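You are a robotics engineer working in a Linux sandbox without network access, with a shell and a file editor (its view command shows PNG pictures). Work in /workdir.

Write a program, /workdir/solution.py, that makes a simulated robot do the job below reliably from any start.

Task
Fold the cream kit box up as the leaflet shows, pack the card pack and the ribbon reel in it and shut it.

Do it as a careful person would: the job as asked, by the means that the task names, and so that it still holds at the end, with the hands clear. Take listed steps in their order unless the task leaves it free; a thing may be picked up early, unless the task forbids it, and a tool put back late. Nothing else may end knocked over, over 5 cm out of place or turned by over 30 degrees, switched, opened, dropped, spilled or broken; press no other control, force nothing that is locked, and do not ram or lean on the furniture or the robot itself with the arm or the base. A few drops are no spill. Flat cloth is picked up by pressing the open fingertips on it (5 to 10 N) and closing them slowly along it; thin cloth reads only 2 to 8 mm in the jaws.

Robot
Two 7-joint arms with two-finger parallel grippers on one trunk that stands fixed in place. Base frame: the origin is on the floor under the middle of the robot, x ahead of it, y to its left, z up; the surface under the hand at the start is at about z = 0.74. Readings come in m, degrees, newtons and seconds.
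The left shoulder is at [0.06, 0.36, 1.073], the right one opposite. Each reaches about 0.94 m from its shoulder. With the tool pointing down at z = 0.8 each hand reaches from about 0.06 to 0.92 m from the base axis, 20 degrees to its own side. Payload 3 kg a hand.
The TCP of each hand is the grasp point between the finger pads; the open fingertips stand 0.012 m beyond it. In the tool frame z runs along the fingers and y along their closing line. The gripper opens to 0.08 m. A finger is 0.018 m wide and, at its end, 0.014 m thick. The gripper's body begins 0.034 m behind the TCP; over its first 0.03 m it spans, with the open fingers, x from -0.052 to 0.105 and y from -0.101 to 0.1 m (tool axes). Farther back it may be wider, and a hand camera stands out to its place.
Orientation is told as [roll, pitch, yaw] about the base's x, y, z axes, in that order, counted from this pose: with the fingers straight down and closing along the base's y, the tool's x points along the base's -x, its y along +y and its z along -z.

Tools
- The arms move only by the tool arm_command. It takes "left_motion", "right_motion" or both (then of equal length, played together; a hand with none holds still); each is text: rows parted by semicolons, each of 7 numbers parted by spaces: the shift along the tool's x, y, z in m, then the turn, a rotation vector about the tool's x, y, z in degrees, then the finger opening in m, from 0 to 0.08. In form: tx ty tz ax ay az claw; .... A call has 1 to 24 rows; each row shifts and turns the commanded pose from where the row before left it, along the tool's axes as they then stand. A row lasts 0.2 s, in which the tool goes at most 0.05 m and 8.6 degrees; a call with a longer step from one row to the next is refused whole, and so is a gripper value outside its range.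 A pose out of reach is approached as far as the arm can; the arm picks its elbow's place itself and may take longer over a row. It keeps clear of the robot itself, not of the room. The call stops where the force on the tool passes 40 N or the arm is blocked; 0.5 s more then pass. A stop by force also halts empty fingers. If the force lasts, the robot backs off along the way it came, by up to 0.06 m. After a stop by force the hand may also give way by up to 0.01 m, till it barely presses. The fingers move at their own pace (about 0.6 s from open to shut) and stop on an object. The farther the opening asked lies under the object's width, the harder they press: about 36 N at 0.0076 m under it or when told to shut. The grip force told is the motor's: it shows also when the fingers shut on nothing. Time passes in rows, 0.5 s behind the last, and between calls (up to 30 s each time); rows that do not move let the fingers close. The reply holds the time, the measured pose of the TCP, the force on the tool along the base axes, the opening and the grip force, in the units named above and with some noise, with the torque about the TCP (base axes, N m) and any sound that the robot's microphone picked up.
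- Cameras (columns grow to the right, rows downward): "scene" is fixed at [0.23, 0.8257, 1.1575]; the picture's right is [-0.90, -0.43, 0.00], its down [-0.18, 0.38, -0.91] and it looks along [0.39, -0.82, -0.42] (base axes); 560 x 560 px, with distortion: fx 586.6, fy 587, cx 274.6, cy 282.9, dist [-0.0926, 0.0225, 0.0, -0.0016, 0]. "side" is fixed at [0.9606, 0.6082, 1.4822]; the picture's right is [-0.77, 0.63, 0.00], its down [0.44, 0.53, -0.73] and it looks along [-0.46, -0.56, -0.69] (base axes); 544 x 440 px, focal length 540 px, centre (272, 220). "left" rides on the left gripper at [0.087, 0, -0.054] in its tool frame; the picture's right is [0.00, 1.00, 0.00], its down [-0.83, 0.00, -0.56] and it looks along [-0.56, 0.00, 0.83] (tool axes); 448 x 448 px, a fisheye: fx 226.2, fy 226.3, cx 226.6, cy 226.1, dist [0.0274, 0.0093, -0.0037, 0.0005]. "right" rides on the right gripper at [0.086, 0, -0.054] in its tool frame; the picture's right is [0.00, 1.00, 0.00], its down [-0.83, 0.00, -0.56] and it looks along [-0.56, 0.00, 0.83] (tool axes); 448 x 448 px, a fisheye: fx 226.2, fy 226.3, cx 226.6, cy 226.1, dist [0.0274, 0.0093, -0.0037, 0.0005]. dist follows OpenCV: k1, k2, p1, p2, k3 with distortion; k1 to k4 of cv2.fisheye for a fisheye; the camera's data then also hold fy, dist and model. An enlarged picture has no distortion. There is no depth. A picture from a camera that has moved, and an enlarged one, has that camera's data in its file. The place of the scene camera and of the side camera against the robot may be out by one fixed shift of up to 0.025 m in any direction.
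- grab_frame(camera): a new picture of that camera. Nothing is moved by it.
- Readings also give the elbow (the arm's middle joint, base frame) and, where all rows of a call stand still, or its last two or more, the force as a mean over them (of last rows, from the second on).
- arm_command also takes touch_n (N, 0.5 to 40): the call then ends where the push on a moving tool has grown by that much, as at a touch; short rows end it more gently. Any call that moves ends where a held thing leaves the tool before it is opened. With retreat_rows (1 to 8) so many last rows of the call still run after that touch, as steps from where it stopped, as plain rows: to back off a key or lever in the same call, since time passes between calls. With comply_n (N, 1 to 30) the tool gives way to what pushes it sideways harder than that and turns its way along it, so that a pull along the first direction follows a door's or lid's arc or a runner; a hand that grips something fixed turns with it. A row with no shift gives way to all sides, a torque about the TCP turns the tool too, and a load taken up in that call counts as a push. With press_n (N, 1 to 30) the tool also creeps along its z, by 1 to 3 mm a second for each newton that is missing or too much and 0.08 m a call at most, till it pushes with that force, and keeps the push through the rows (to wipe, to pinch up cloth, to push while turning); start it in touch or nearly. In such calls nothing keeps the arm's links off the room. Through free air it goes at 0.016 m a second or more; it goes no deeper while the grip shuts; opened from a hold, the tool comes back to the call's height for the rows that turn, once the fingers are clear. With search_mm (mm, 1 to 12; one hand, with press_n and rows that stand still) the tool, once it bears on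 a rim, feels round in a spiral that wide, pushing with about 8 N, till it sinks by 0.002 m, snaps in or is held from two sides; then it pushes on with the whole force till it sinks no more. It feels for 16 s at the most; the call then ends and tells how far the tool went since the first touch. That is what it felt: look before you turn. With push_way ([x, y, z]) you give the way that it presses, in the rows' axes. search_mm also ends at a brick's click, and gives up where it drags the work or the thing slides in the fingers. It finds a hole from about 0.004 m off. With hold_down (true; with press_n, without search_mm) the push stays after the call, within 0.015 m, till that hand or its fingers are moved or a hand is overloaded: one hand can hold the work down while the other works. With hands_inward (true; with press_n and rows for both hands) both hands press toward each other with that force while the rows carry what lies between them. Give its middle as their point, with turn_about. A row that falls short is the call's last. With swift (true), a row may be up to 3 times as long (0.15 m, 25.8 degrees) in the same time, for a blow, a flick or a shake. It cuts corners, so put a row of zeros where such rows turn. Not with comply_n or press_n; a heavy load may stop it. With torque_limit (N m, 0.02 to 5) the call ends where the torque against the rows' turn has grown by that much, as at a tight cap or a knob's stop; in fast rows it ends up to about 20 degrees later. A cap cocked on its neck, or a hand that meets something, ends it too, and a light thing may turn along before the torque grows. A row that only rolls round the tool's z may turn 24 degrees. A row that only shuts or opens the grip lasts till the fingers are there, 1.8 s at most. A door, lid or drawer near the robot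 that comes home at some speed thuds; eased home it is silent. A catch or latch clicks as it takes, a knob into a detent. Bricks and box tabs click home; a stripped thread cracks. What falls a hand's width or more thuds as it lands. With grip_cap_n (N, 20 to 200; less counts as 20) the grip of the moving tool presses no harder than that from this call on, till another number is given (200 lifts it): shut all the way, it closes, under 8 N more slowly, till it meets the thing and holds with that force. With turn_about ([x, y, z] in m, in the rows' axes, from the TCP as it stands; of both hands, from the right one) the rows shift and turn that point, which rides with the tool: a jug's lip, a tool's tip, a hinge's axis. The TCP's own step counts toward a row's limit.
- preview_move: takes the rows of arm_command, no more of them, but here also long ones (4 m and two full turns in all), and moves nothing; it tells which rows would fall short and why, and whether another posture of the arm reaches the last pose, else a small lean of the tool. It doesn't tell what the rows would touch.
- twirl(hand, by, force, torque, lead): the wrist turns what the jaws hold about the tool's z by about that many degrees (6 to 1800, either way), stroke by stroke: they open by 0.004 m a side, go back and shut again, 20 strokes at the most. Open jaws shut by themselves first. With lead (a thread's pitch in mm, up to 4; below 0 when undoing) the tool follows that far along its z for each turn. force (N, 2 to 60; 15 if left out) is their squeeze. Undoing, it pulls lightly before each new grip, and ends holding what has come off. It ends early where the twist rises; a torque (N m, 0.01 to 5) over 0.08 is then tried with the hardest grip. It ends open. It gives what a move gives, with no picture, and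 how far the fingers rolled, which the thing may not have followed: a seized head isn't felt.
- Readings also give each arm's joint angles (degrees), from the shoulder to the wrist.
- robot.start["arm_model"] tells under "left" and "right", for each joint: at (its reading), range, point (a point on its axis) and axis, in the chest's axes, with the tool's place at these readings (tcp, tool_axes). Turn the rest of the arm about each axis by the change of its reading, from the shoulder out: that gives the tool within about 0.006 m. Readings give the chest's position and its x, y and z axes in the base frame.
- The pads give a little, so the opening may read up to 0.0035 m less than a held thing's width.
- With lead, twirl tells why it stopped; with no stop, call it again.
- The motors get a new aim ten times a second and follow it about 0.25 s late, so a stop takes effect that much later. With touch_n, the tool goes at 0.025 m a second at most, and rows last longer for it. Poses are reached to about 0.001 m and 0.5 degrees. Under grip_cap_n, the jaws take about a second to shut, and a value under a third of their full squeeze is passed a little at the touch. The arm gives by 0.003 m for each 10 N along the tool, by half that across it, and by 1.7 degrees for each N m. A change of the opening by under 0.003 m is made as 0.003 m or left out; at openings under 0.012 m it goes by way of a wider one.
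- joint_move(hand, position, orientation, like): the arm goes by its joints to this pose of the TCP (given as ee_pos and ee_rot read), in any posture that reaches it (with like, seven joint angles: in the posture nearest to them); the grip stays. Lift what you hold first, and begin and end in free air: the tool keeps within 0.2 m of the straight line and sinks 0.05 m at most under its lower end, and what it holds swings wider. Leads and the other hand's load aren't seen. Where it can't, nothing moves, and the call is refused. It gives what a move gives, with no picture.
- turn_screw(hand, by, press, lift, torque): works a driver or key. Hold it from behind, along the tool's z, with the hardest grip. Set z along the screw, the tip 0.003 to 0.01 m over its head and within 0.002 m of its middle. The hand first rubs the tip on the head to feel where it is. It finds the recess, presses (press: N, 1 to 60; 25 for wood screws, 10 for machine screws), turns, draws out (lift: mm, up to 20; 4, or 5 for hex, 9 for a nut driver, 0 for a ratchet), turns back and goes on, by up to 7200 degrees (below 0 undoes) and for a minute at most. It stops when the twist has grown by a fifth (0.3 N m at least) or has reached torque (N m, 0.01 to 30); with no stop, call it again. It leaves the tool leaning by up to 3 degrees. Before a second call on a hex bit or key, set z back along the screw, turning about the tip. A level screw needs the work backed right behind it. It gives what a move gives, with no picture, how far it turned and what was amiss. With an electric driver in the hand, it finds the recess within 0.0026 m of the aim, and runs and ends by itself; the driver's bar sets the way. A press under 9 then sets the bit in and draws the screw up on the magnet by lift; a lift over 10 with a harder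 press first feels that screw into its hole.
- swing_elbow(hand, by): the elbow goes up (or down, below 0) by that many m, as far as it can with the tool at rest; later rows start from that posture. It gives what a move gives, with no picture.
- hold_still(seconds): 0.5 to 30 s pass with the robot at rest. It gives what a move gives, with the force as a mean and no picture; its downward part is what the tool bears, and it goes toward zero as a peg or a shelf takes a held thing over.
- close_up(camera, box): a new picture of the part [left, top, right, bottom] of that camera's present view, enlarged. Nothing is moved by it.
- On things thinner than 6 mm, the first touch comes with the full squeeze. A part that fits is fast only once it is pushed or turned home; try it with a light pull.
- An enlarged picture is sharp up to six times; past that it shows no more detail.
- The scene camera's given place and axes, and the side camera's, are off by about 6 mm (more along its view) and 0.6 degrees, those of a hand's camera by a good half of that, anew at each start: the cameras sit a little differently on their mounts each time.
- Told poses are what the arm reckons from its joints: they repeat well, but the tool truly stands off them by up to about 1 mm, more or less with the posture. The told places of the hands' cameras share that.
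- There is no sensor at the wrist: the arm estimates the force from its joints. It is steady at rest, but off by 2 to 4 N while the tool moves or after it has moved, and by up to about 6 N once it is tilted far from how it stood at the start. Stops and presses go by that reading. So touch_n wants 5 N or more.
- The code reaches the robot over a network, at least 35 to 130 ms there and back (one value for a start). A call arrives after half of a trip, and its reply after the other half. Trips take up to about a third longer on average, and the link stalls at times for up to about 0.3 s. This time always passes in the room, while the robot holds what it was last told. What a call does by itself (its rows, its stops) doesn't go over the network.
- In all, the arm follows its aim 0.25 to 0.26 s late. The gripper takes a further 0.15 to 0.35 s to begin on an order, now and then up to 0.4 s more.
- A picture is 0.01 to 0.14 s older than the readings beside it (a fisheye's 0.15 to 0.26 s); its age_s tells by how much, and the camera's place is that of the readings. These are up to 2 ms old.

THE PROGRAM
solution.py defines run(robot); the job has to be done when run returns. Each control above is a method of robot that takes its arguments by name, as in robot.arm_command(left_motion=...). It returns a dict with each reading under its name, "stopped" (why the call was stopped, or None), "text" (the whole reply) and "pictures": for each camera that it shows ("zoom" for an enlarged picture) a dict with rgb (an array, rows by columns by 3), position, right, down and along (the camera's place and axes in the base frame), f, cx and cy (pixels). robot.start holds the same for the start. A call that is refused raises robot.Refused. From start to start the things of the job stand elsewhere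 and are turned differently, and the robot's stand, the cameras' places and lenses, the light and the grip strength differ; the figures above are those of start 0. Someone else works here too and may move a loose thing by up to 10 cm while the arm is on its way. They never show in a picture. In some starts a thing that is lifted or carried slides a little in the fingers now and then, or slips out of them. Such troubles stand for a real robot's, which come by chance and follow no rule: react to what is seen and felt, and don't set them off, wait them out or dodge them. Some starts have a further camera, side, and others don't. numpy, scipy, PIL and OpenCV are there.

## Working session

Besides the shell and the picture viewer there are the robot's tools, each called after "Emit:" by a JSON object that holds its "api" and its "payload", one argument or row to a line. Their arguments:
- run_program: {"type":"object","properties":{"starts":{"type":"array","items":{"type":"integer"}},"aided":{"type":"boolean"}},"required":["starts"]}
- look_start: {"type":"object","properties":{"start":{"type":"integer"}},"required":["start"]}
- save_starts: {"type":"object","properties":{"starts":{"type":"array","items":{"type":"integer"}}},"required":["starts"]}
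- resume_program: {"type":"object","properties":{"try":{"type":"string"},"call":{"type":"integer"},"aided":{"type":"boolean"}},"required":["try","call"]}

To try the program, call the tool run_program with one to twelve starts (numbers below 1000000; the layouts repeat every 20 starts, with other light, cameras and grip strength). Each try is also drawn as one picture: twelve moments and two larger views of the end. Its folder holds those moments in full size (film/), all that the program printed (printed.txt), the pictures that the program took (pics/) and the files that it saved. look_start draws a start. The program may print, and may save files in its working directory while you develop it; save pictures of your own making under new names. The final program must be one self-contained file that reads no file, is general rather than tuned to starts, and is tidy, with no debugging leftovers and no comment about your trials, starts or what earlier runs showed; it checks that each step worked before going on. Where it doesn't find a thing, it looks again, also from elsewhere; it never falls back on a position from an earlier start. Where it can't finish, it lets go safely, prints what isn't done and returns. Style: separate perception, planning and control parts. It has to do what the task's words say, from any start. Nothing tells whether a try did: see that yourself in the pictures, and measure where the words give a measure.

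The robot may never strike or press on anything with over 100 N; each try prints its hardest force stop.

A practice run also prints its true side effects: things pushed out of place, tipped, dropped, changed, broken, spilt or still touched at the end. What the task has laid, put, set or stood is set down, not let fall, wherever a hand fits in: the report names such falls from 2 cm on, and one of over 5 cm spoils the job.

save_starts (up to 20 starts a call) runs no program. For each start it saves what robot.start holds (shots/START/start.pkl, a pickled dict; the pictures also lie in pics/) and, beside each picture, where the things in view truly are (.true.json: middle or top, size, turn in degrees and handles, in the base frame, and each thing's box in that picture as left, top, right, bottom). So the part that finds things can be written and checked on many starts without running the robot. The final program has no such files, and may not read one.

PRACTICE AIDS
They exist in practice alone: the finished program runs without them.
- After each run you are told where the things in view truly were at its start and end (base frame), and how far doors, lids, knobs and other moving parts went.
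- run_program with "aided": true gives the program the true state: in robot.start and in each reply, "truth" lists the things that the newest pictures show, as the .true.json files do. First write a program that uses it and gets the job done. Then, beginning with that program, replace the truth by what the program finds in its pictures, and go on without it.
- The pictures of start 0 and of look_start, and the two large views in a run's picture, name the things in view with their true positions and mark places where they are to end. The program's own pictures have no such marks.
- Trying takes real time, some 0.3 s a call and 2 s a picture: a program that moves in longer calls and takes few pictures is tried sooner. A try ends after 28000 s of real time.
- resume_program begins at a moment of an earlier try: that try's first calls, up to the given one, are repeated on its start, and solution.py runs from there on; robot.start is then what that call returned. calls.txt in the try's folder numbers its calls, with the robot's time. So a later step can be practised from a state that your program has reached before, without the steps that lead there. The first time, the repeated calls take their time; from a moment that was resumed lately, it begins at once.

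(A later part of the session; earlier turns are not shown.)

```bash
cd /workdir && cat src/c_planning.py src/d_arms.py
```

```text
# ======================================================================================
# Planning: where the blank is to lie, and the hands' paths in the box frame
# ======================================================================================

EASY_PLACE = vec(485, 90, 0)
EASY_SPREAD = vec(40, 50, 8)


def outline_points(spacing=12.0):
    """Points along all panel borders of the flat blank."""
    points = []
    for panel in PANELS.values():
        for first, last in zip(panel.outline, np.roll(panel.outline, -1, axis=0)):
            points.append(blend(first, last, 1 + int(np.linalg.norm(last - first) / spacing)))
    return np.vstack(points)


def on_table(places, points):
    """World x, y of box-frame points, for each place (x, y, yaw) of the box."""
    places = np.atleast_2d(places)
    cos, sin = heading(places[:, 2])[:, :, None]
    return np.stack([places[:, :1] + cos * points[:, 0] - sin * points[:, 1],
                     places[:, 1:2] + sin * points[:, 0] + cos * points[:, 1]], axis=-1)


def choose_place(table):
    """The place nearest to the arms' easiest one that leaves room for the blank and the fingers.

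    The base has to lie on the table and the right hand has to reach the far side and the near wing.
    A finger cannot get at an edge of the card that lies just behind the table's edge.
    """
    needed = np.vstack([outline_points(), blend((-75, INNER_END - 48), (15, INNER_END - 42), 10),
                        blend((0, FLAP_HINGE + FLAP + 55), (65, FLAP_HINGE + FLAP + 32), 6),
                        blend((HALF_X + WALL + 29, -70), (HALF_X + WALL + 29, 230), 20)])
    borne = np.array([(-HALF_X - 20, -120), (-HALF_X - 20, 240)])
    farthest = np.array([(153, 18), (-140, 187)])
    near_edges = np.array([(-HALF_X - WALL, -40), (-WING_HINGE - WING, 187)])
    grid = np.meshgrid(np.arange(400, 620, 5), np.arange(20, 200, 5), np.arange(-12, 13, 3))
    places = np.stack(grid, axis=-1).reshape(-1, 3).astype(float)
    faults = (8 - table.room(on_table(places, needed)),
              table.near_edge - on_table(places, borne)[..., 0],
              np.linalg.norm(on_table(places, farthest) - SHOULDERS[RIGHT][:2], axis=-1) - 795,
              (12 - np.abs(on_table(places, near_edges)[..., 0] - table.near_edge - 4)) / 2)
    cost = (((places - EASY_PLACE) / EASY_SPREAD) ** 2).sum(axis=1)
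    return places[np.argmin(cost + sum(np.maximum(fault, 0).max(axis=1) for fault in faults))]


def slide_route(table, start, goal):
    """Places from start to goal; x, y and yaw change early or late, whichever leaves most room."""
    def worth(powers):
        room = table.room(on_table(route(powers), outline_points())).min(axis=1)
        return np.minimum(room, 15).mean() + min(room.min(), 8) - 0.1 * np.abs(np.log(powers)).sum()

    def route(powers):
        return start + (goal - start) * blend(0, 1, count)[:, None] ** powers

    count = int(max(np.linalg.norm((goal - start)[:2]) + 5.2 * abs(goal[2] - start[2]), 5) / 4)
    return route(max(product((1.0, 2.0), repeat=3), key=worth))


def in_notch(side, end, x, y):
    """Closed fingers in a notch of the flat blank, leaning over it; end is the notch's sign of Y."""
    return at((side * (x + 2.5), end * (y + 2.5), 0), attitude(0, -18 if side == FAR else 9, -4 * end), 0.0,
              (side * HALF_WIDTH, -end * THICKNESS, TIP))


def pushing_poses(box, goal):
    """A hand in a notch at each end of the blank, on the side that end is pushed from."""
    ends = np.array([(0, -130), (0, 240)])
    front, back = (on_table(goal, ends) - on_table(box.place, ends))[0] @ heading((box.yaw + goal[2]) / 2)
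    right, left = (NEAR if own + other / 3 > 0 else FAR for own, other in ((front, back), (back, front)))
    return {RIGHT: in_notch(right, -1, 84, 123), LEFT: in_notch(left, 1, 82.5, 235)}


def survey_views():
    """Poses from which the hand cameras overlook the table."""
    return {LEFT: Pose(vec(490, 270, TABLE_Z + 225), attitude(0, 20), WIDE_OPEN),
            RIGHT: Pose(vec(490, -130, TABLE_Z + 225), attitude(0, 20), WIDE_OPEN)}


def calibration_views(box):
    """Pairs of poses from which the hand cameras see the blank from different sides."""
    middle = vec(np.clip(box.x - 20, 450, 560), box.y, TABLE_Z + 170)
    return [{LEFT: Pose(middle + 170 * Y, attitude(-90), None), RIGHT: Pose(middle - 130 * Y, attitude(90), None)},
            {LEFT: Pose(middle + 200 * Y, attitude(-180), None), RIGHT: Pose(middle - 100 * Y, attitude(180), None)}]


PARKED = {LEFT: at((0, 230, 210), attitude(-70), WIDE_OPEN), RIGHT: at((0, -110, 160), attitude(90), WIDE_OPEN)}

# Crease angles from which on a panel counts as raised, standing or upright.
RAISED, STANDING, UPRIGHT = 10.0, 74.0, 85.0


class Spot(namedtuple("Spot", "hand point axes gap force")):
    """A place where a hand presses on the box to hold it down."""

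    def pose(self, height):
        lowest = HALF_WIDTH * abs(self.axes[2, 0]) + (self.gap / 2 + THICKNESS) * abs(self.axes[2, 1])
        return at(vec(*self.point) + (lowest + height) * Z, self.axes, self.gap)


ON_BASE = Spot(LEFT, (0, 40, CARD), attitude(90, 0, 37), WIDE_OPEN, 24)
ON_LID = Spot(LEFT, (0, 155, CARD), attitude(90, 0, 37), WIDE_OPEN, 24)
ON_LID_ROOT = Spot(LEFT, (0, 145, CARD), attitude(90, 0, 30), WIDE_OPEN, 24)
ON_FRONT_WALL = Spot(RIGHT, (0, -108, CARD), attitude(90, 0, -17), WIDE_OPEN, 23)
BESIDE_WING = {FAR: Spot(RIGHT, (-55, 149, CARD), attitude(59, -19, -16), 58, 26),
               NEAR: Spot(LEFT, (45, 228, CARD), attitude(36, 24, 35), 30, 26)}
BESIDE_FLAP = Spot(RIGHT, (-15, 148, CARD), attitude(90, -8, -9), 40, 24)
ON_FRONT_CORNER = Spot(RIGHT, (-107, -68, RIM + 0.5), attitude(90, 0, -20), WIDE_OPEN, 23)


class LyingPanel:
    """Paths of closed fingers at a panel that lies on the table.

    Points are (u, z) in the upright plane across the crease: u outward from it, z up.
    """

    def __init__(self, hand, name, crease, length, yaw, lean=0.0, sweep_tilt=0.0):
        self.hand, self.name, self.length, self.sweep_tilt = hand, name, length, sweep_tilt
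        self.crease, self.outward = vec(*crease, 0), PANELS[name].outward
        self.axes = turn(self.outward, lean) @ attitude(yaw)
        along_x, along_y, _ = np.round(self.outward @ self.axes)
        self.face = vec(-HALF_WIDTH * along_x, -THICKNESS * along_y, TIP)
        self.drop = (THICKNESS if along_x else HALF_WIDTH) * abs(heading(lean)[1])
        self.floor = 3 + 2 * HALF_WIDTH * heading(sweep_tilt)[1]

    def pose(self, u, z, tilt=-2.0):
        axes = turn(np.cross(Z, self.outward), tilt) @ self.axes
        return at(self.crease + u * self.outward + (z + self.drop) * Z, axes, 0.0, self.face)

    def above(self, z):
        return self.pose(self.length + 7, z)

    def point_of(self, pose):
        point = pose.position + pose.axes @ self.face - self.crease
        return vec(point @ self.outward, point[2] - self.drop)

    def in_plane(self, vector):
        return vec(vector @ self.outward, vector[2])

    @staticmethod
    def underside(angle, radius):
        return vec(0, MID) + radius * heading(angle) + MID * heading(angle - 90)

    def approach(self):
        """Points from which the fingers come down and run into the raised edge."""
        return [(u, z, self.sweep_tilt) for u, z in ((self.length + 7, 15), (self.length + 5, self.floor),
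                                                     (0.96 * self.length - 3, self.floor))]

    def sweep(self, top, edge):
        """Paths that fold the panel to top, from the u at which its edge was felt, and that back off."""
        def poses(points):
            return [self.pose(u, z, self.sweep_tilt) for u, z in points]

        radius, shift = self.length - 11, edge - 0.97 * self.length - 0.5
        lifting = [np.maximum(self.underside(angle, self.length) + (shift, angle / 10 - 10), (0, self.floor))
                   for angle in range(18, 61, 4)]
        upright = [(0.28 * self.length, radius), (MID, radius)]
        over = [self.underside(angle, radius) for angle in blend(90, top, 7)]
        back = [self.underside(angle, radius) for angle in blend(top, 90, 5)]
        return poses(lifting + upright + over), poses(back + [(self.length - 10, radius), (self.length - 10, 90)])


FRONT_EDGE = LyingPanel(RIGHT, "wall top", (0, -121), 56.5, 0)
SIDE_EDGES = {FAR: LyingPanel(RIGHT, "far side", (HALF_X, -40), WALL, 0, 12),
              NEAR: LyingPanel(RIGHT, "near side", (-HALF_X, -40), WALL, 180, -12)}
SIDE_FACES = {FAR: LyingPanel(RIGHT, "far side", (HALF_X, 20), WALL, 0, 12),
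              NEAR: LyingPanel(RIGHT, "near side", (-HALF_X, 30), WALL, 90)}
WINGS = {FAR: LyingPanel(LEFT, "far wing", (WING_HINGE, 207), WING, 0, -11, 15),
         NEAR: LyingPanel(RIGHT, "near wing", (-WING_HINGE, 187), WING, 180, -10, 14)}
FLAP_EDGE = LyingPanel(LEFT, "flap", (40, FLAP_HINGE), FLAP, -90, 18, 15)


def ear_pose(side, end, angle, height=15.0, back=0.0):
    """Closed fingers against the outer face of an ear of a standing side; end is its sign of Y."""
    cos, sin = heading(angle)
    along, inward = vec(-side * sin, end * cos, 0), vec(-side * cos, -end * sin, 0)
    lead = max(0.0, 25 - angle)
    slant = turn(Y, 4 * side)
    spare = turn(Y, np.interp(angle, (10, 90), (24, 0)) if (side, end) == (NEAR, 1) else 0)
    yaw = np.degrees(np.arctan2(inward[1], inward[0])) + side * end * lead
    axes = spare @ slant @ turn(np.cross(inward, Z), 4) @ attitude(yaw)
    back += MID + THICKNESS * heading(lead)[1]
    point = 40 * along - back * inward + (height + 0.7 * lead) * Z
    return at(vec(side * HALF_X, end * EAR_HINGE, MID) + slant @ point, axes, 0.0, (-HALF_WIDTH, 0, TIP))


def nudge_pose(side, x, z):
    """Closed fingers outside a standing side, their back at x."""
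    return at((side * x, 10, z), attitude(-90, -6 * side), 0.0, (0, -THICKNESS * side, TIP))


def inner_wall_point(wall, top, inner, distance):
    """(Y, z) on the inner wall's outer face, at the given creases, so far from its crease."""
    def along(angle):
        return heading(180 - angle)

    total = wall + top + inner
    return (vec(-HALF_Y, MID) + WALL * along(wall) + WALL_TOP * along(wall + top)
            + distance * along(total) + MID * along(total - 90))


def through(keys, pose, count=5):
    """Poses along straight lines between key values of the arguments of pose."""
    return [pose(*values) for first, last in zip(keys, keys[1:]) for values in blend(first, last, count)]


SCOOP_X = -52.0


def scoop_pose(y, z, lean):
    return at((SCOOP_X, y, z), attitude(0, 0, -lean), WIDE_OPEN, (0, -WIDE_OPEN / 2, TIP))


def scoop_paths():
    """One open finger gets under the inner wall and stands the front wall up; then it backs off."""
    def pose(wall, top, inner, distance, lean):
        y, z = inner_wall_point(wall, top, inner, distance)
        return scoop_pose(y, max(z, 11), lean)

    up = [(0, 0, 15, 38, 38), (0, 8, 30, 18, 38), (14, 12, 32, 17, 38), (35, 12, 32, 17, 38),
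          (62, 12, 32, 18, 34), (86, 14, 32, 20, 25)]
    return ([scoop_pose(-200, 60, 26), scoop_pose(-184, 11, 26), scoop_pose(-165, 11, 38)], through(up, pose),
            through([up[-1], (35, 10, 22, 20, 25)], pose) + [scoop_pose(-150, 100, 10)])


ROLL_GAP = 44.0


def roll_path():
    """The back of one finger pushes the inner wall over the front wall and down into the tray."""
    def pose(wall, top, inner, distance, lean):
        return at((0, *inner_wall_point(wall, top, inner, distance)), attitude(0, 0, -lean), ROLL_GAP,
                  (0, ROLL_GAP / 2 + THICKNESS, TIP))

    keys = [(30, 5, 15, 36, 30), (30, 5, 15, 44, 30), (60, 9, 33, 44, 30), (84, 11, 40, 43, 24), (86, 18, 62, 39, 10)]
    return [pose(*keys[0])] + through(keys[1:], pose) + [astride_front(-80, 60, ROLL_GAP)]


def astride_front(y, z, gap, lean=0.0):
    """Fingers on both sides of the front wall, the outer one's pad at y."""
    return at((0, y, z), attitude(0, 0, -lean), gap, (0, -gap / 2, TIP))


def second_roll_path():
    """For an inner wall that already hangs over the tray: the outer finger stands the front wall up."""
    up = [astride_front(*inner_wall_point(wall, 0, 0, -16), WIDE_OPEN, 30) for wall in range(28, 89, 6)]
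    return up + [astride_front(-70, 46, ROLL_GAP, 30)] * 5 + [astride_front(-72, 46, ROLL_GAP)]


def lid_point(wall, lid, distance, outside=MID):
    """(Y, z) on the lid, so far from its crease and so far outside its middle plane."""
    return (vec(HALF_Y, MID) + WALL * heading(wall) + distance * heading(wall + lid)
            + outside * heading(wall + lid - 90))


def wing_grip_pose(wall, lid, stretch=0.0, height=26.0):
    """Fingers round the far wing, as the back wall and the lid rise."""
    return at((83, *lid_point(wall, lid, 75 + stretch, -height)), attitude(-90, 0, 24 - wall - lid))


def behind_lid_pose(wall, lid, distance, lean):
    """Closed fingers against the lid's outer face."""
    point = lid_point(wall, lid, distance)
    if wall + lid + lean < 90:
        point = lid_point(wall, lid, LID) - (LID - distance) * heading(90 - lean)
    return at((0, *point), attitude(-90, 0, lean), 0.0, (-HALF_WIDTH, 0, TIP))


def lid_raising_paths():
    """Closed fingers get behind the lid and push the back wall upright; then they back off."""
    up = [(16, 0, 103, 35), (30, 2, 105, 45), (45, 3, 107, 45), (60, 4, 100, 38), (75, 4, 95, 28), (90, 6, 90, 18)]
    return ([behind_lid_pose(*up[0])] + through(up, behind_lid_pose),
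            through([up[-1], (60, 4, 95, 38), (38, 2, 103, 48)], behind_lid_pose)
            + [at((0, 260, 100), attitude(-90, 0, 48))])


def bar_on_rim_pose(height):
    """The gripper's body across both sides of the tray, the closed fingers inside it."""
    cos, sin = heading(28)
    return at((0, 3, RIM - 46 * cos + 18 * sin + height), attitude(90, 0, -28), 0.0)


CUP_X, CUP_GAP = 45.0, 68.0


def cup_pose(wall, lid, depth, slant):
    """Open fingers astride the flap's crease: one on the lid, depth from the crease, one on the flap."""
    return at((CUP_X, *lid_point(wall, lid, LID - depth)), attitude(0, 12, 180 - wall - lid - slant),
              CUP_GAP, (0, CUP_GAP / 2, TIP))


def cup_for(flap, distance):
    """The depth and slant at which the cup holds the flap at an angle, so far from its crease."""
    contact = distance * heading(-flap) + MID * heading(90 - flap)
    slant = np.degrees(np.arcsin((MID - contact[1]) / CUP_GAP))
    return CUP_GAP * heading(slant)[0] - contact[0], slant


def closing_paths():
    """The cup folds the flap under the lid, lowers it into the tray, and presses the lid home."""
    fold = [(38, 1, -25, 90), (39, 1, 16, 90), (54, 1, 18, 80), (73, 4, 20, 62), (90, 17, 20, 38), (90, 30, 24, 24),
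            (90, 35, *cup_for(58, 27)), (90, 41, *cup_for(82, 30)), (90, 48, *cup_for(107, 33))]
    enter = [fold[-1], (90, 56, *cup_for(108, 33)), (90, 63, *cup_for(108, 33)), (90, 70, *cup_for(107, 33)),
             (90, 74, *cup_for(105, 26)), (90, 78, *cup_for(102, 18)), (90, 79, 55, 10), (90, 84, 55, 6)]
    home = [enter[-1], (90, 87, 45, 6), (90, 89.5, 45, 6)]
    return [cup_pose(*fold[0])] + through(fold, cup_pose), through(enter, cup_pose), through(home, cup_pose)


GRIP_HEIGHT = 7.0
SEATS = {"card pack": ((24, 3.5), 90), "ribbon reel": ((-42, 3.5), 0)}


def seat_pose(name, height, y=None):
    """The hand with a thing's bottom at this height over its seat in the tray, or before it at y."""
    (x, own_y), yaw = SEATS[name]
    return at((x, own_y if y is None else y, CARD + GRIP_HEIGHT + height), attitude(yaw))


def over_thing(thing, height, gap=None):
    """The hand over a thing, its fingertips at this height above the table."""
    return at((*thing.top[:2], TABLE_Z + height), attitude(thing.yaw), gap)

# ======================================================================================
# Control: the arms
# ======================================================================================

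MIDDLE_YAW = {LEFT: -60.0, RIGHT: 90.0}
ROW_TURN = 8.0
CALL_ROWS = 24
CLEAR_HEIGHT = 115.0


class Blocked(Exception):
    """A move was stopped by force or fell short."""


def lean_and_yaw(hand, axes):
    """Splits tool axes into a lean (rotation vector) and a yaw within that wrist's range."""
    pivot = np.cross(-Z, axes[:, 2])
    lean = unit(pivot) * np.degrees(np.arctan2(np.linalg.norm(pivot), -axes[2, 2]))
    upright = turn(lean, -1) @ axes @ DOWN
    yaw = np.degrees(np.arctan2(upright[1, 0], upright[0, 0]))
    return lean, (yaw - MIDDLE_YAW[hand] + 180) % 360 - 180 + MIDDLE_YAW[hand]


def rows_between(hand, start, path, step):
    """Poses from start along the path, each within one row's shift and turn of the last."""
    poses = []
    for goal in path:
        gap = start.gap if goal.gap is None else goal.gap
        (lean0, yaw0), (lean1, yaw1) = lean_and_yaw(hand, start.axes), lean_and_yaw(hand, goal.axes)
        angle = np.linalg.norm(lean1 - lean0) + abs(yaw1 - yaw0)
        count = int(np.ceil(max(np.linalg.norm(goal.position - start.position) / step,
                                angle / ROW_TURN, 1) - 1e-6))
        for share in blend(0, 1, count):
            axes = turn(lean0 + share * (lean1 - lean0), 1) @ attitude(yaw0 + share * (yaw1 - yaw0))
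            poses.append(Pose(start.position + share * (goal.position - start.position), axes, gap))
        start = poses[-1]
    return poses


def on_the_way(hand, start, goal, share):
    """A pose part of the way to goal, upright but not yet turned, or goal itself."""
    if share == 1:
        return goal
    position = start.position + share * (goal.position - start.position)
    position[2] = max(start.position[2], goal.position[2])
    return Pose(position, attitude(lean_and_yaw(hand, start.axes)[1]), None)


def toward_shoulder(hand, position):
    """The level direction against which an arm gives way when it presses down."""
    return unit((SHOULDERS[hand] - position) * (1, 1, 0))


def motion_text(start, poses):
    rows = []
    for pose in poses:
        shift = (pose.position - start.position) @ start.axes / 1000
        twist = Rotation.from_matrix(start.axes.T @ pose.axes).as_rotvec(degrees=True)
        rows.append(" ".join(f"{value:.6f}" for value in (*shift, *twist, pose.gap / 1000)))
        start = pose
    return ";".join(rows)


def arm_shape(model, hand, angles):
    """The TCP, the tool's turn and the elbow's outward swivel at these joint angles."""
    axes, shift, points = np.eye(3), np.zeros(3), []
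    for rest, point, axis, angle in zip(model["at"], np.array(model["point"]), np.array(model["axis"]), angles):
        points.append(shift + axes @ point)
        bend = turn(unit(axis), angle - rest)
        axes, shift = axes @ bend, shift + axes @ (point - bend @ point)
    line, upper_arm = unit(points[4] - points[1]), points[3] - points[1]
    aside = unit(np.cross(Z, line))
    swivel = np.degrees(np.arctan2(upper_arm @ aside, upper_arm @ np.cross(line, aside)))
    return shift + axes @ vec(*model["tcp"]), axes, swivel * np.sign(SHOULDERS[hand][1])


def postures_toward(model, hand, angles, swivel):
    """Joint angles that leave the tool where it is, in small steps toward the given swivel.

    The steps are taken on the third joint, which is kept from winding up.
    """
    tcp, axes, start = arm_shape(model, hand, angles)
    low, high = np.delete(model["range"], 2, axis=0).T

    def miss(others, third):
        new_tcp, new_axes, _ = arm_shape(model, hand, np.insert(others, 2, third))
        return np.r_[1000 * (new_tcp - tcp), 3 * Rotation.from_matrix(new_axes @ axes.T).as_rotvec(degrees=True)]

    def cost(third, reached):
        return abs(reached - swivel) + 0.05 * abs(third) + max(0.0, abs(third) - 65)

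    best, lowest = [], cost(angles[2], start) - 3
    for way in (-1, 1):
        others, path = np.clip(np.delete(angles, 2), low + 2, high - 2), []
        for third in np.arange(angles[2], 70 * way, 3 * way)[1:]:
            fit = least_squares(miss, others, bounds=(low + 1, high - 1), args=(third,), max_nfev=20)
            jump, others = np.abs(fit.x - others).max(), fit.x
            path.append(np.insert(others, 2, third))
            reached = arm_shape(model, hand, path[-1])[2]
            if fit.cost > 0.5 or jump > 10 or abs(reached - swivel) > abs(start - swivel) + 8:
                break
            if cost(third, reached) < lowest:
                best, lowest = list(path), cost(third, reached)
    return best[::-5][::-1]


class Arms:
    """Turns paths of world poses into calls, and keeps the readings and the commanded poses."""

    def __init__(self, robot):
        self.robot = robot
        self.reading = robot.start
        self.clicks = 0
        self.aim = {}
        for hand in HANDS:
            pose = self.pose(hand)
            self.aim[hand] = pose._replace(gap=float(np.clip(round(pose.gap), 0, WIDE_OPEN)))

    def pose(self, hand):
        turned = Rotation.from_euler("xyz", self.reading[hand + "_ee_rot"], degrees=True)
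        return Pose(1000 * vec(*self.reading[hand + "_ee_pos"]), turned.as_matrix() @ DOWN,
                    1000 * self.reading[hand + "_finger_gap"])

    def force(self, hand):
        return vec(*self.reading[hand + "_ft_force"])

    def take(self, reply):
        self.reading = reply
        self.clicks += str(reply.get("heard")).count("click")

    def resync(self, hand):
        self.aim[hand] = self.pose(hand)._replace(gap=self.aim[hand].gap)

    def wait(self, seconds):
        self.take(self.robot.hold_still(seconds=seconds))

    def move(self, paths, step=40.0, settle=0, **options):
        """Plays a path for each hand named. False if a touch or a lost grip ended it early."""
        rows = {hand: rows_between(hand, self.aim[hand], path, step) for hand, path in paths.items()}
        length = max(map(len, rows.values())) + settle
        for poses in rows.values():
            poses += poses[-1:] * (length - len(poses))
        for first in range(0, length, CALL_ROWS):
            chunk = {hand: poses[first:first + CALL_ROWS] for hand, poses in rows.items()}
            motions = {hand + "_motion": motion_text(self.aim[hand], poses) for hand, poses in chunk.items()}
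            self.take(self.robot.arm_command(**motions, **options))
            stopped, short = self.reading["stopped"], "out of reach" in self.reading["text"]
            for hand, poses in chunk.items():
                self.aim[hand] = poses[-1]
                if stopped or short or "press_n" in options:
                    self.resync(hand)
            if short or (stopped and "touch_n" not in options and "left the tool" not in stopped):
                raise Blocked(stopped or "out of reach")
            if stopped:
                return False
        return True

    def travel(self, paths, step=40.0, settle=1):
        """A move that ends in free air, where the commanded pose can be read back."""
        done = self.move(paths, step, settle)
        for hand in paths:
            self.resync(hand)
        return done

    def set_elbow(self, hand, swivel):
        """Swings the elbow outward by this angle from upright; the tool keeps its place."""
        model, place = self.robot.start["arm_model"][hand], self.reading
        for angles in postures_toward(model, hand, vec(*place[hand + "_joint angles"]), swivel):
            try:
                self.take(self.robot.joint_move(hand=hand, position=place[hand + "_ee_pos"],
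                                                orientation=place[hand + "_ee_rot"], like=angles.tolist()))
            except self.robot.Refused:
                return
            self.resync(hand)

    def insist(self, paths, **options):
        """A move that is taken up again where the robot takes a yielding crease for a lost grip."""
        for _ in range(4):
            if self.move(paths, **options):
                return

    def jaws(self, hand, gap):
        return self.move({hand: [self.aim[hand]._replace(gap=gap)]}, settle=4)

    def bear_down(self, hand, force, tare):
        """From 2 mm above a surface, presses on it and keeps the push after the call."""
        start = self.aim[hand]
        inward = toward_shoulder(hand, start.position) * force / 8
        loaded = moved(start, 0.7 * inward - (2 + force / 4) * Z)
        self.move({hand: [loaded]}, step=3, settle=2)
        rows = [moved(loaded, 0.3 * inward * min(1, row / 3)) for row in range(6)]
        self.move({hand: rows}, press_n=float(np.clip(force + tare[2], 5, 30)), hold_down=True,
                  push_way=[float(value) for value in -Z @ start.axes])

    def withdraw(self, hand):
        """Lets go, takes the push off and draws the hand out, along its fingers and then upward."""
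        self.resync(hand)
        if self.reading[hand + "_gripper_force"] > 3 and self.pose(hand).gap > 1.5:
            self.jaws(hand, min(self.pose(hand).gap + 25, WIDE_OPEN))
        start = self.aim[hand]
        missing = TABLE_Z + CLEAR_HEIGHT - start.position[2]
        if missing > 0:
            clear = moved(start, 10 * Z - min(missing, 35) * start.axes[:, 2])
            top = moved(clear, max(TABLE_Z + CLEAR_HEIGHT - clear.position[2], 0) * Z)
            self.insist({hand: [moved(start, 10 * Z), clear, top]}, step=20, settle=1)
            self.resync(hand)
```

```bash
cd /workdir && cat src/e_job.py
```

```text
# ======================================================================================
# Control: the job, stage by stage
# ======================================================================================

ATTEMPTS = 5
SIDES = (FAR, NEAR)
BITE_HEIGHTS = (-1.0, 0.7, -1.5, 0.0, 1.2)

Stage = namedtuple("Stage", "what action done usual")


class Packer:
    """Each stage starts and ends with both hands parked, where their cameras see the whole box."""

    def __init__(self, robot):
        self.arms = Arms(robot)
        self.eyes = Eyes(robot, self.arms)
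        self.box = self.table = self.goal = None
        self.holder = None
        self.attempt = 0

    # ---- moving and looking, in the box frame

    def move(self, hand, path, **options):
        return self.arms.move({hand: [self.box.to_world(pose) for pose in path]}, **options)

    def travel(self, hand, *path, step=40.0):
        return self.arms.travel({hand: [self.box.to_world(pose) for pose in path]}, step)

    def ready(self, hand, *path, elbow=0):
        for pose in path:
            self.travel(hand, pose)
            self.arms.set_elbow(hand, elbow)

    def force(self, hand):
        return self.arms.force(hand) @ self.box.axes

    def angle(self, *names):
        return sum(self.box.angles[name] for name in names)

    def below(self, kind, least):
        """The sides on which that kind of panel is folded by less than least."""
        return [side for side in SIDES if self.angle(part(kind, side)) < least]

    def look(self, usual=None):
        """Follows the box through the small shifts that working on it causes."""
        box = self.eyes.follow(self.box, usual or {}, self.holder)
        if box is None:
            raise Blocked("the box is not where it was")
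        self.box = box

    def withdraw(self):
        for hand in sorted(HANDS, key=lambda hand: hand == self.holder):
            self.arms.withdraw(hand)
        self.holder = None

    def park(self):
        for _ in range(3):
            with suppress(Blocked):
                self.withdraw()
                for share in (0.6, 1.0):
                    self.arms.travel({hand: [on_the_way(hand, self.arms.aim[hand], self.box.to_world(pose), share)]
                                      for hand, pose in PARKED.items()})
                    for hand in HANDS:
                        self.arms.set_elbow(hand, 0)
                return
        raise Unfinished("the hands cannot be drawn back")

    def inspect(self, usual):
        box = self.eyes.find_box(self.box, usual)
        if box is None:
            self.arms.travel({hand: [pose] for hand, pose in survey_views().items()})
            box = self.eyes.find_box(self.box, usual)
            if box is None:
                raise Unfinished("the box is out of sight")
        shifted = np.linalg.norm(box.origin - self.box.origin) > 25
        self.box = box
        if shifted:
            self.park()
            self.box = self.eyes.find_box(box, usual) or box

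    # ---- skills

    def approach(self, hand, above, pose):
        """Comes down gently, in case something stands in the way."""
        self.travel(hand, above)
        if not self.move(hand, [pose], step=10, touch_n=10):
            raise Blocked("something is in the way")

    def bear_down(self, hand, force, tare):
        self.holder = hand
        self.arms.bear_down(hand, force, tare)

    def hold(self, spot):
        self.approach(spot.hand, spot.pose(62), spot.pose(8))
        self.move(spot.hand, [spot.pose(2)], settle=2)
        self.bear_down(spot.hand, spot.force, self.arms.force(spot.hand))

    def feel(self, panel, points, **options):
        """Moves the fingers in a panel's plane; tells where they are then, and the force on them."""
        hand = panel.hand
        self.move(hand, [panel.pose(*point) for point in points], settle=2, **options)
        return panel.point_of(self.box.from_world(self.arms.pose(hand))), panel.in_plane(self.force(hand))

    def bite(self, panel, push, stops=(9, 18, 30, 48), ramp=10):
        """Raises a flat panel: the fingers push on its cut edge and carry it up by friction."""
        hand, length = panel.hand, panel.length
        self.travel(hand, panel.above(70))
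        self.look()
        self.travel(hand, panel.above(10))
        _, tare = self.feel(panel, [(length + 7, 10)])
        aim = vec(length - 3, BITE_HEIGHTS[self.attempt])
        point, force = self.feel(panel, [(length + 6, aim[1] + 0.5), aim], step=4)
        for _ in range(3):
            missing = push - (force - tare)[0]
            if missing < 2:
                break
            aim[0] -= min(0.36 * missing, 4)
            point, force = self.feel(panel, [aim])
        offset = vec(point[0] - length, aim[1])
        squeeze, angle = point[0] - aim[0], 0
        for stop in stops:
            point, force = self.feel(panel, [(*offset + panel.underside(a, length) - squeeze * heading(a) * (1, 0.8),
                                              np.interp(a, (1, 9), (-2, ramp))) for a in blend(angle, stop, 4)])
            wanted = push * (1 - max(0, stop - 20) / 90)
            squeeze += np.clip(0.3 * (wanted - (force - tare) @ heading(stop)), -2.5, 2.5)
            angle = stop
        self.move(hand, [panel.above(point[1] + 4)], step=10)
        self.travel(hand, panel.above(80))

    def sweep(self, panel, top, dwell=10):
        """Feels for a raised panel's edge, folds the panel past its place and lets the crease set."""
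        approach = panel.approach()
        self.travel(panel.hand, panel.pose(*approach[0]), step=20)
        point, _ = self.feel(panel, approach[1:], step=4)
        over, back = panel.sweep(top, point[0])
        self.move(panel.hand, over, step=10, settle=2)
        self.arms.wait(dwell)
        self.travel(panel.hand, *back, step=20)

    def bite_and_sweep(self, panel, top, dwell=10):
        if self.angle(panel.name) < RAISED:
            self.bite(panel, 9)
        self.travel(panel.hand, panel.above(80))
        self.look({panel.name: 18})
        self.sweep(panel, top, dwell)

    def fold_ear(self, hand, side, end, top=147):
        self.travel(hand, ear_pose(side, end, 0, 65, 16))
        self.travel(hand, ear_pose(side, end, 0, 15, 16), step=20)
        self.move(hand, [ear_pose(side, end, 0, 15, back) for back in (10, 5, 0)]
                  + [ear_pose(side, end, angle) for angle in blend(0, top, 19)], settle=2)
        self.arms.wait(8)
        self.travel(hand, *[ear_pose(side, end, angle) for angle in blend(top, 45, 7)], ear_pose(side, end, 45, 85))

    def nudge_side(self, side):
        """Stands a side up again after its ears have pulled it back."""
        self.travel(LEFT, nudge_pose(side, 108, 90))
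        self.move(LEFT, [nudge_pose(side, 108, 42), nudge_pose(side, HALF_X, 42)], step=20, settle=2)
        self.travel(LEFT, nudge_pose(side, 104, 42), nudge_pose(side, 104, 90), step=20)

    # ---- the stages

    def survey(self):
        """Finds the blank, calibrates the hand cameras on it and maps the table."""
        for shift in (0, 60, -50):
            self.arms.travel({hand: [moved(pose, shift * X)] for hand, pose in survey_views().items()})
            box = self.eyes.find_blank()
            if box is None:
                continue
            for views in calibration_views(box):
                self.arms.travel({hand: [pose] for hand, pose in views.items()})
                self.eyes.add_views()
            self.box = self.eyes.calibrate(box)
            if self.box is not None:
                self.table = self.eyes.map_table(self.box)
                self.goal = choose_place(self.table)
                return
        raise Unfinished("the flat box is out of sight")

    def in_place(self, leniency=1):
        return np.all(np.abs(self.box.place - self.goal) < leniency * vec(6, 6, 2))

    def slide_blank(self):
        """Pushes the flat blank by two of its corners, the fingertips just above the table."""
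        corners = pushing_poses(self.box, self.goal)

        def paths(places, z):
            return {hand: [self.box.placed(*place).to_world(moved(corners[hand], z * Z)) for place in places]
                    for hand in HANDS}

        self.arms.travel(paths([self.box.place], 130))
        self.arms.travel(paths([self.box.place], 50))
        self.look()
        self.arms.travel(paths([self.box.place], 28))
        if not self.arms.move(paths([self.box.place], 5), step=5, touch_n=8):
            raise Blocked("something is in the way")
        self.arms.travel(paths([self.box.place], 1), step=5)
        route = slide_route(self.table, self.box.place, self.goal)
        for first in range(0, len(route), 14):
            self.arms.travel(paths(route[first:first + 14], 1))
        self.box = self.box.placed(*self.goal)
        self.arms.travel(paths([self.goal], 100))

    def raise_edges(self):
        if max(self.box.angles.values()) < RAISED and not self.in_place(2):
            self.slide_blank()
            return
        self.ready(LEFT, at((0, 170, 150), attitude(45)))
        self.ready(RIGHT, at((0, -180, 130), DOWN, 0.0))
        self.hold(ON_BASE)
        if self.angle("wall top", "inner wall") < 1.5 * RAISED:
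            self.bite(FRONT_EDGE, 14, (10, 22, 36, 55, 72), ramp=-2)
            self.look({"inner wall": 25})
        for side in self.below("side", RAISED):
            panel = SIDE_EDGES[side]
            aside = at((side * 160, -120, 90), panel.axes)
            self.ready(RIGHT, at((0, -150, 90), panel.axes))
            self.travel(RIGHT, aside)
            self.bite(panel, 10)
            self.travel(RIGHT, aside)
            self.box = self.box.folded({panel.name: 18})

    def hold_lid(self, spot):
        self.ready(LEFT, at((0, 220, 150), attitude(45)))
        self.hold(spot)

    def stand_sides(self):
        self.hold_lid(ON_LID)
        for side in self.below("side", STANDING)[::-1]:
            panel = SIDE_FACES[side]
            self.travel(RIGHT, at((side * 60, -20, 100), panel.axes, 0.0), panel.above(80))
            self.look()
            self.sweep(panel, 153)
            self.box = self.box.folded({panel.name: 86})
        self.travel(RIGHT, at((60, -60, 110), DOWN))

    def fold_front_ears(self):
        self.hold_lid(ON_LID)
        self.look()
        for side in self.below("front ear", STANDING):
            self.ready(RIGHT, at((0, -110, 100), attitude(90), 0.0))
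            self.fold_ear(RIGHT, side, -1)

    def fold_back_ears(self):
        self.hold(ON_FRONT_WALL)
        self.look()
        for side in self.below("back ear", STANDING)[::-1]:
            self.ready(LEFT, at((0, 110, 100), attitude(-90), 0.0))
            self.fold_ear(LEFT, side, 1)
        self.ready(LEFT, at((0, 110, 100), attitude(-90), 0.0))
        for side in self.below("side", UPRIGHT):
            self.nudge_side(side)

    def raise_front_wall(self):
        axes = attitude(90, 0, 31)
        self.ready(RIGHT, at((-30, -150, 120), DOWN))
        self.ready(LEFT, at((40, 160, 140), attitude(45)))
        self.approach(LEFT, at((HALF_X + 2, 35, 80), axes, 40.0), at((HALF_X + 2, 35, 38), axes))
        tare = self.arms.force(LEFT)
        self.arms.jaws(LEFT, 0.0)
        self.arms.resync(LEFT)
        self.bear_down(LEFT, 22, tare)
        self.look({"far side": 90})
        under, up, back = scoop_paths()
        self.travel(RIGHT, under[0])
        self.move(RIGHT, under[1:], step=15)
        self.move(RIGHT, up, settle=2)
        self.arms.wait(6)
        self.travel(RIGHT, *back)

    def astride(self, y, z, gap, step=40.0, settle=4):
        self.arms.insist({RIGHT: [self.box.to_world(astride_front(y, z, gap))]}, step=step, settle=settle)

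    def press_tabs(self, tare):
        """A pinch sets the creases. Then the inner finger keeps the tabs over their slots
        while the gripper's body presses them home."""
        self.astride(-68, 18, 7)
        self.arms.wait(6)
        self.astride(-70.5, 18, 12)
        pose = astride_front(-72.5, 15, 12)
        inward = toward_shoulder(RIGHT, self.box.origin) @ self.box.axes
        for _ in range(14):
            self.arms.insist({RIGHT: [self.box.to_world(pose)]}, settle=3)
            if self.arms.clicks >= 2:
                break
            missing = vec(0, 7, 29) - (self.force(RIGHT) - tare)
            shift = np.clip(-missing * (0.08, 0.15, 0.28), (-0.7, -0.7, -2.2), 0.7)
            pose = moved(pose, shift - 0.4 * shift[2] * inward * (missing[2] < 25))
        self.astride(-71.5, 18, 14)

    def lock_front_wall(self):
        self.ready(RIGHT, at((0, -170, 125), DOWN))
        tare = self.force(RIGHT)
        self.hold_lid(ON_LID_ROOT)
        self.look()
        path = second_roll_path() if self.angle("wall top", "inner wall") > 70 else roll_path()
        self.travel(RIGHT, moved(path[0], 80 * Z), path[0])
        self.move(RIGHT, path[1:], settle=2)
        self.astride(-78, 19, ROLL_GAP, step=6, settle=2)
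        self.arms.clicks = 0
        for y, gap in ((-72, 34), (-70, 24), (-69, 17), (-69.5, 12.5)):
            self.astride(y, 19, gap)
        for _ in range(3):
            if self.arms.clicks < 2:
                self.press_tabs(tare)
        self.astride(-104, 18, WIDE_OPEN)
        self.astride(-80, 18, WIDE_OPEN, step=10, settle=0)

    def fold_far_wing(self):
        self.ready(LEFT, at((120, 270, 140), DOWN, 0.0))
        self.ready(RIGHT, at((-30, -40, 150), attitude(59)), BESIDE_WING[FAR].pose(100))
        self.hold(BESIDE_WING[FAR])
        self.bite_and_sweep(WINGS[FAR], 151)

    def fold_near_wing(self):
        self.ready(LEFT, at((70, 290, 150), attitude(36), 30.0))
        self.ready(RIGHT, at((-110, 40, 150), attitude(150), 0.0), at((-140, 187, 100), attitude(180)))
        self.hold(BESIDE_WING[NEAR])
        self.bite_and_sweep(WINGS[NEAR], 151)
        self.travel(RIGHT, at((-130, 40, 140), attitude(180)))

    def crease_flap(self):
        self.ready(LEFT, FLAP_EDGE.above(110))
        self.ready(RIGHT, at((-15, 110, 130), BESIDE_FLAP.axes))
        self.hold(BESIDE_FLAP)
        self.bite_and_sweep(FLAP_EDGE, 103, dwell=4)

    def raise_back_wall(self):
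        self.ready(RIGHT, bar_on_rim_pose(85), elbow=18)
        self.approach(RIGHT, bar_on_rim_pose(45), bar_on_rim_pose(8))
        tare = self.arms.force(RIGHT)
        self.move(RIGHT, [bar_on_rim_pose(-8)], touch_n=6)
        self.arms.resync(RIGHT)
        self.bear_down(RIGHT, 23, tare)
        self.look()
        if self.angle("back wall") < RAISED:
            self.approach(LEFT, wing_grip_pose(0, 0, height=80)._replace(gap=30.0), wing_grip_pose(0, 0))
            self.arms.jaws(LEFT, 0.0)
            self.move(LEFT, [wing_grip_pose(wall, min(4, 0.4 * wall), min(0.5, wall / 10))
                             for wall in blend(0, 44, 20)], settle=2)
            self.arms.wait(5)
            self.move(LEFT, [wing_grip_pose(wall, 1) for wall in blend(44, 16, 7)], settle=2)
            self.arms.jaws(LEFT, 30.0)
            self.arms.resync(LEFT)
            self.travel(LEFT, wing_grip_pose(16, 1, height=90), at((60, 290, 150), attitude(-90, 0, 10)))
        self.travel(LEFT, at((0, 290, 150), attitude(-90, 0, 25), 0.0), at((0, 260, 40), attitude(-90, 0, 35)))
        up, back = lid_raising_paths()
        self.move(LEFT, up, step=10, settle=2)
        self.arms.wait(8)
        self.travel(LEFT, *back)

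    def see_thing(self, name, around, reach):
        self.eyes.views([RIGHT])
        return self.eyes.find_thing(name, around, reach)

    def seek(self, name):
        """Looks over the table for a thing, then hovers over it until it is seen right below."""
        for shift in ((0, 0, 0), (110, -50, 0), (-80, -60, 0), (0, 120, 30)):
            self.arms.travel({RIGHT: [moved(survey_views()[RIGHT], vec(*shift))]})
            thing = self.see_thing(name, vec(560, -70, TABLE_Z + BOARD + GOODS_HEIGHT), 380)
            for _ in range(4):
                if thing is None:
                    break
                self.arms.travel({RIGHT: [over_thing(thing, 70, GOODS[name].width + 18)]})
                self.arms.set_elbow(RIGHT, 0)
                last, thing = thing, self.see_thing(name, thing.top, 130)
                if thing and np.linalg.norm(thing.top - last.top) < 8 and heading(thing.yaw - last.yaw)[0] > 0.97:
                    return thing
        raise Blocked(f"the {name} is out of sight")

    def lower(self, pose, slack):
        """Lowers the right hand toward a pose until it touches; True if that is within slack of it."""
        for _ in range(3):
            self.arms.move({RIGHT: [pose]}, step=4, touch_n=6)
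            self.arms.resync(RIGHT)
            if self.arms.aim[RIGHT].position[2] - pose.position[2] < slack:
                return True
        return False

    def carry(self, *path):
        if not self.arms.travel({RIGHT: path}, step=25):
            raise Blocked("the thing has slipped out")

    def pack(self, name):
        """Feels for the surface beside a thing, takes it, and sets it on its seat in the tray."""
        thing, width = self.seek(name), GOODS[name].width
        self.arms.travel({RIGHT: [over_thing(thing, 32)]})
        if not self.lower(over_thing(thing, -2), BOARD + 6):
            raise Blocked("something is in the way")
        level = BOARD if self.arms.aim[RIGHT].position[2] - TIP - TABLE_Z > 5 else 0
        grip = over_thing(thing, level + GRIP_HEIGHT)
        self.arms.travel({RIGHT: [grip]})
        self.arms.jaws(RIGHT, width - 9)
        if abs(self.arms.pose(RIGHT).gap - width + 1) > 5:
            raise Blocked("the jaws have missed the thing")
        way = [over_thing(thing, 42), *map(self.box.to_world, (seat_pose(name, 32, -140), seat_pose(name, 66, -135),
                                                               seat_pose(name, 66)))]
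        self.carry(*way)
        hand = self.arms.aim[RIGHT].position
        held = self.see_thing(name, hand + (GOODS_HEIGHT - GRIP_HEIGHT - TIP) * Z, 60)
        shift = np.clip((hand - held.top) * (1, 1, 0), -12, 12) if held else 0
        self.carry(moved(way[-1], shift))
        if not self.lower(moved(self.box.to_world(seat_pose(name, -3)), shift), 14):
            self.carry(*way[::-1])
            self.lower(moved(grip, -3 * Z), 14)
        self.arms.jaws(RIGHT, width + 8)

    def in_tray(self, name):
        seat = self.box.origin + self.box.axes @ vec(*SEATS[name][0], CARD + GOODS_HEIGHT)
        thing = self.eyes.find_thing(name, seat, 70)
        return thing is not None and np.linalg.norm(thing.top - seat) < 18

    def shut_lid(self):
        self.ready(RIGHT, ON_FRONT_CORNER.pose(62))
        self.hold(ON_FRONT_CORNER)
        self.look()
        fold, enter, home = closing_paths()
        self.ready(LEFT, at((CUP_X, 280, 200), DOWN, CUP_GAP))
        self.travel(LEFT, at((CUP_X, 250, 170), fold[0].axes), fold[0])
        self.move(LEFT, fold[1:], settle=2)
        self.move(LEFT, enter, settle=2)
        self.arms.resync(RIGHT)
        start = self.arms.aim[RIGHT]
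        self.arms.travel({RIGHT: [moved(start, 10 * Z), moved(start, self.box.axes @ vec(0, -50, 14))]}, step=10)
        self.holder = None
        self.travel(RIGHT, at((-30, -250, 120), attitude(90)))
        self.move(LEFT, home, settle=2)
        self.arms.wait(10)

    def stages(self):
        def both(kind, angle):
            return {part(kind, side): angle for side in SIDES}

        def packing(name):
            return Stage("pack the " + name, lambda: self.pack(name), lambda: self.in_tray(name), {})

        angle, below = self.angle, self.below
        return [
            Stage("slide the blank within easy reach", self.slide_blank, self.in_place, {}),
            Stage("raise the edges of the walls", self.raise_edges,
                  lambda: not below("side", RAISED) and angle("wall top", "inner wall") >= 1.5 * RAISED,
                  {**both("side", 18), "inner wall": 25}),
            Stage("stand the sides up", self.stand_sides, lambda: not below("side", STANDING),
                  {**both("side", 86), **both("front ear", -8), **both("back ear", -8)}),
            Stage("fold the front ears in", self.fold_front_ears, lambda: not below("front ear", STANDING),
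                  {**both("side", 80), **both("front ear", 86)}),
            Stage("fold the back ears in", self.fold_back_ears,
                  lambda: not below("back ear", STANDING) and not below("side", UPRIGHT - 3),
                  {**both("side", 88), **both("back ear", 86)}),
            Stage("raise the front wall", self.raise_front_wall, lambda: angle("front wall") >= 32,
                  {"front wall": 46}),
            Stage("roll the front wall in and lock its tabs", self.lock_front_wall,
                  lambda: angle("front wall") >= 84 and self.arms.clicks > 0,
                  {"front wall": 90, "wall top": 88, "inner wall": 92, **both("side", 89), **both("front ear", 90)}),
            Stage("fold the lid's far wing", self.fold_far_wing, lambda: angle("far wing") >= 82, {"far wing": 88}),
            Stage("fold the lid's near wing", self.fold_near_wing, lambda: angle("near wing") >= 82,
                  {"near wing": 88}),
            Stage("crease the lid's flap", self.crease_flap, lambda: angle("flap") >= 42, {"flap": 58}),
            Stage("raise the back wall", self.raise_back_wall, lambda: angle("back wall") >= 33,
                  {"back wall": 43, "flap": 49, **both("wing", 88)}),
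            packing("card pack"),
            packing("ribbon reel"),
            Stage("shut the lid", self.shut_lid, lambda: angle("back wall", "lid") >= 174,
                  {"back wall": 88, "lid": 92, "flap": 86})]

    def carry_out(self, stage):
        for self.attempt in range(ATTEMPTS):
            if stage.done():
                return
            with suppress(Blocked, self.arms.robot.Refused):
                stage.action()
            self.park()
            self.inspect(stage.usual)
        if not stage.done():
            raise Unfinished(f"it did not work in {ATTEMPTS} attempts")


def run(robot):
    packer = Packer(robot)
    stages = packer.stages()
    try:
        packer.survey()
        packer.park()
        packer.inspect({})
        while stages:
            packer.carry_out(stages[0])
            stages.pop(0)
    except (Unfinished, Blocked, robot.Refused) as trouble:
        with suppress(Blocked, robot.Refused):
            packer.withdraw()
        print(f"Not done: {'; '.join(stage.what for stage in stages)}. Reason: {trouble}.")
```

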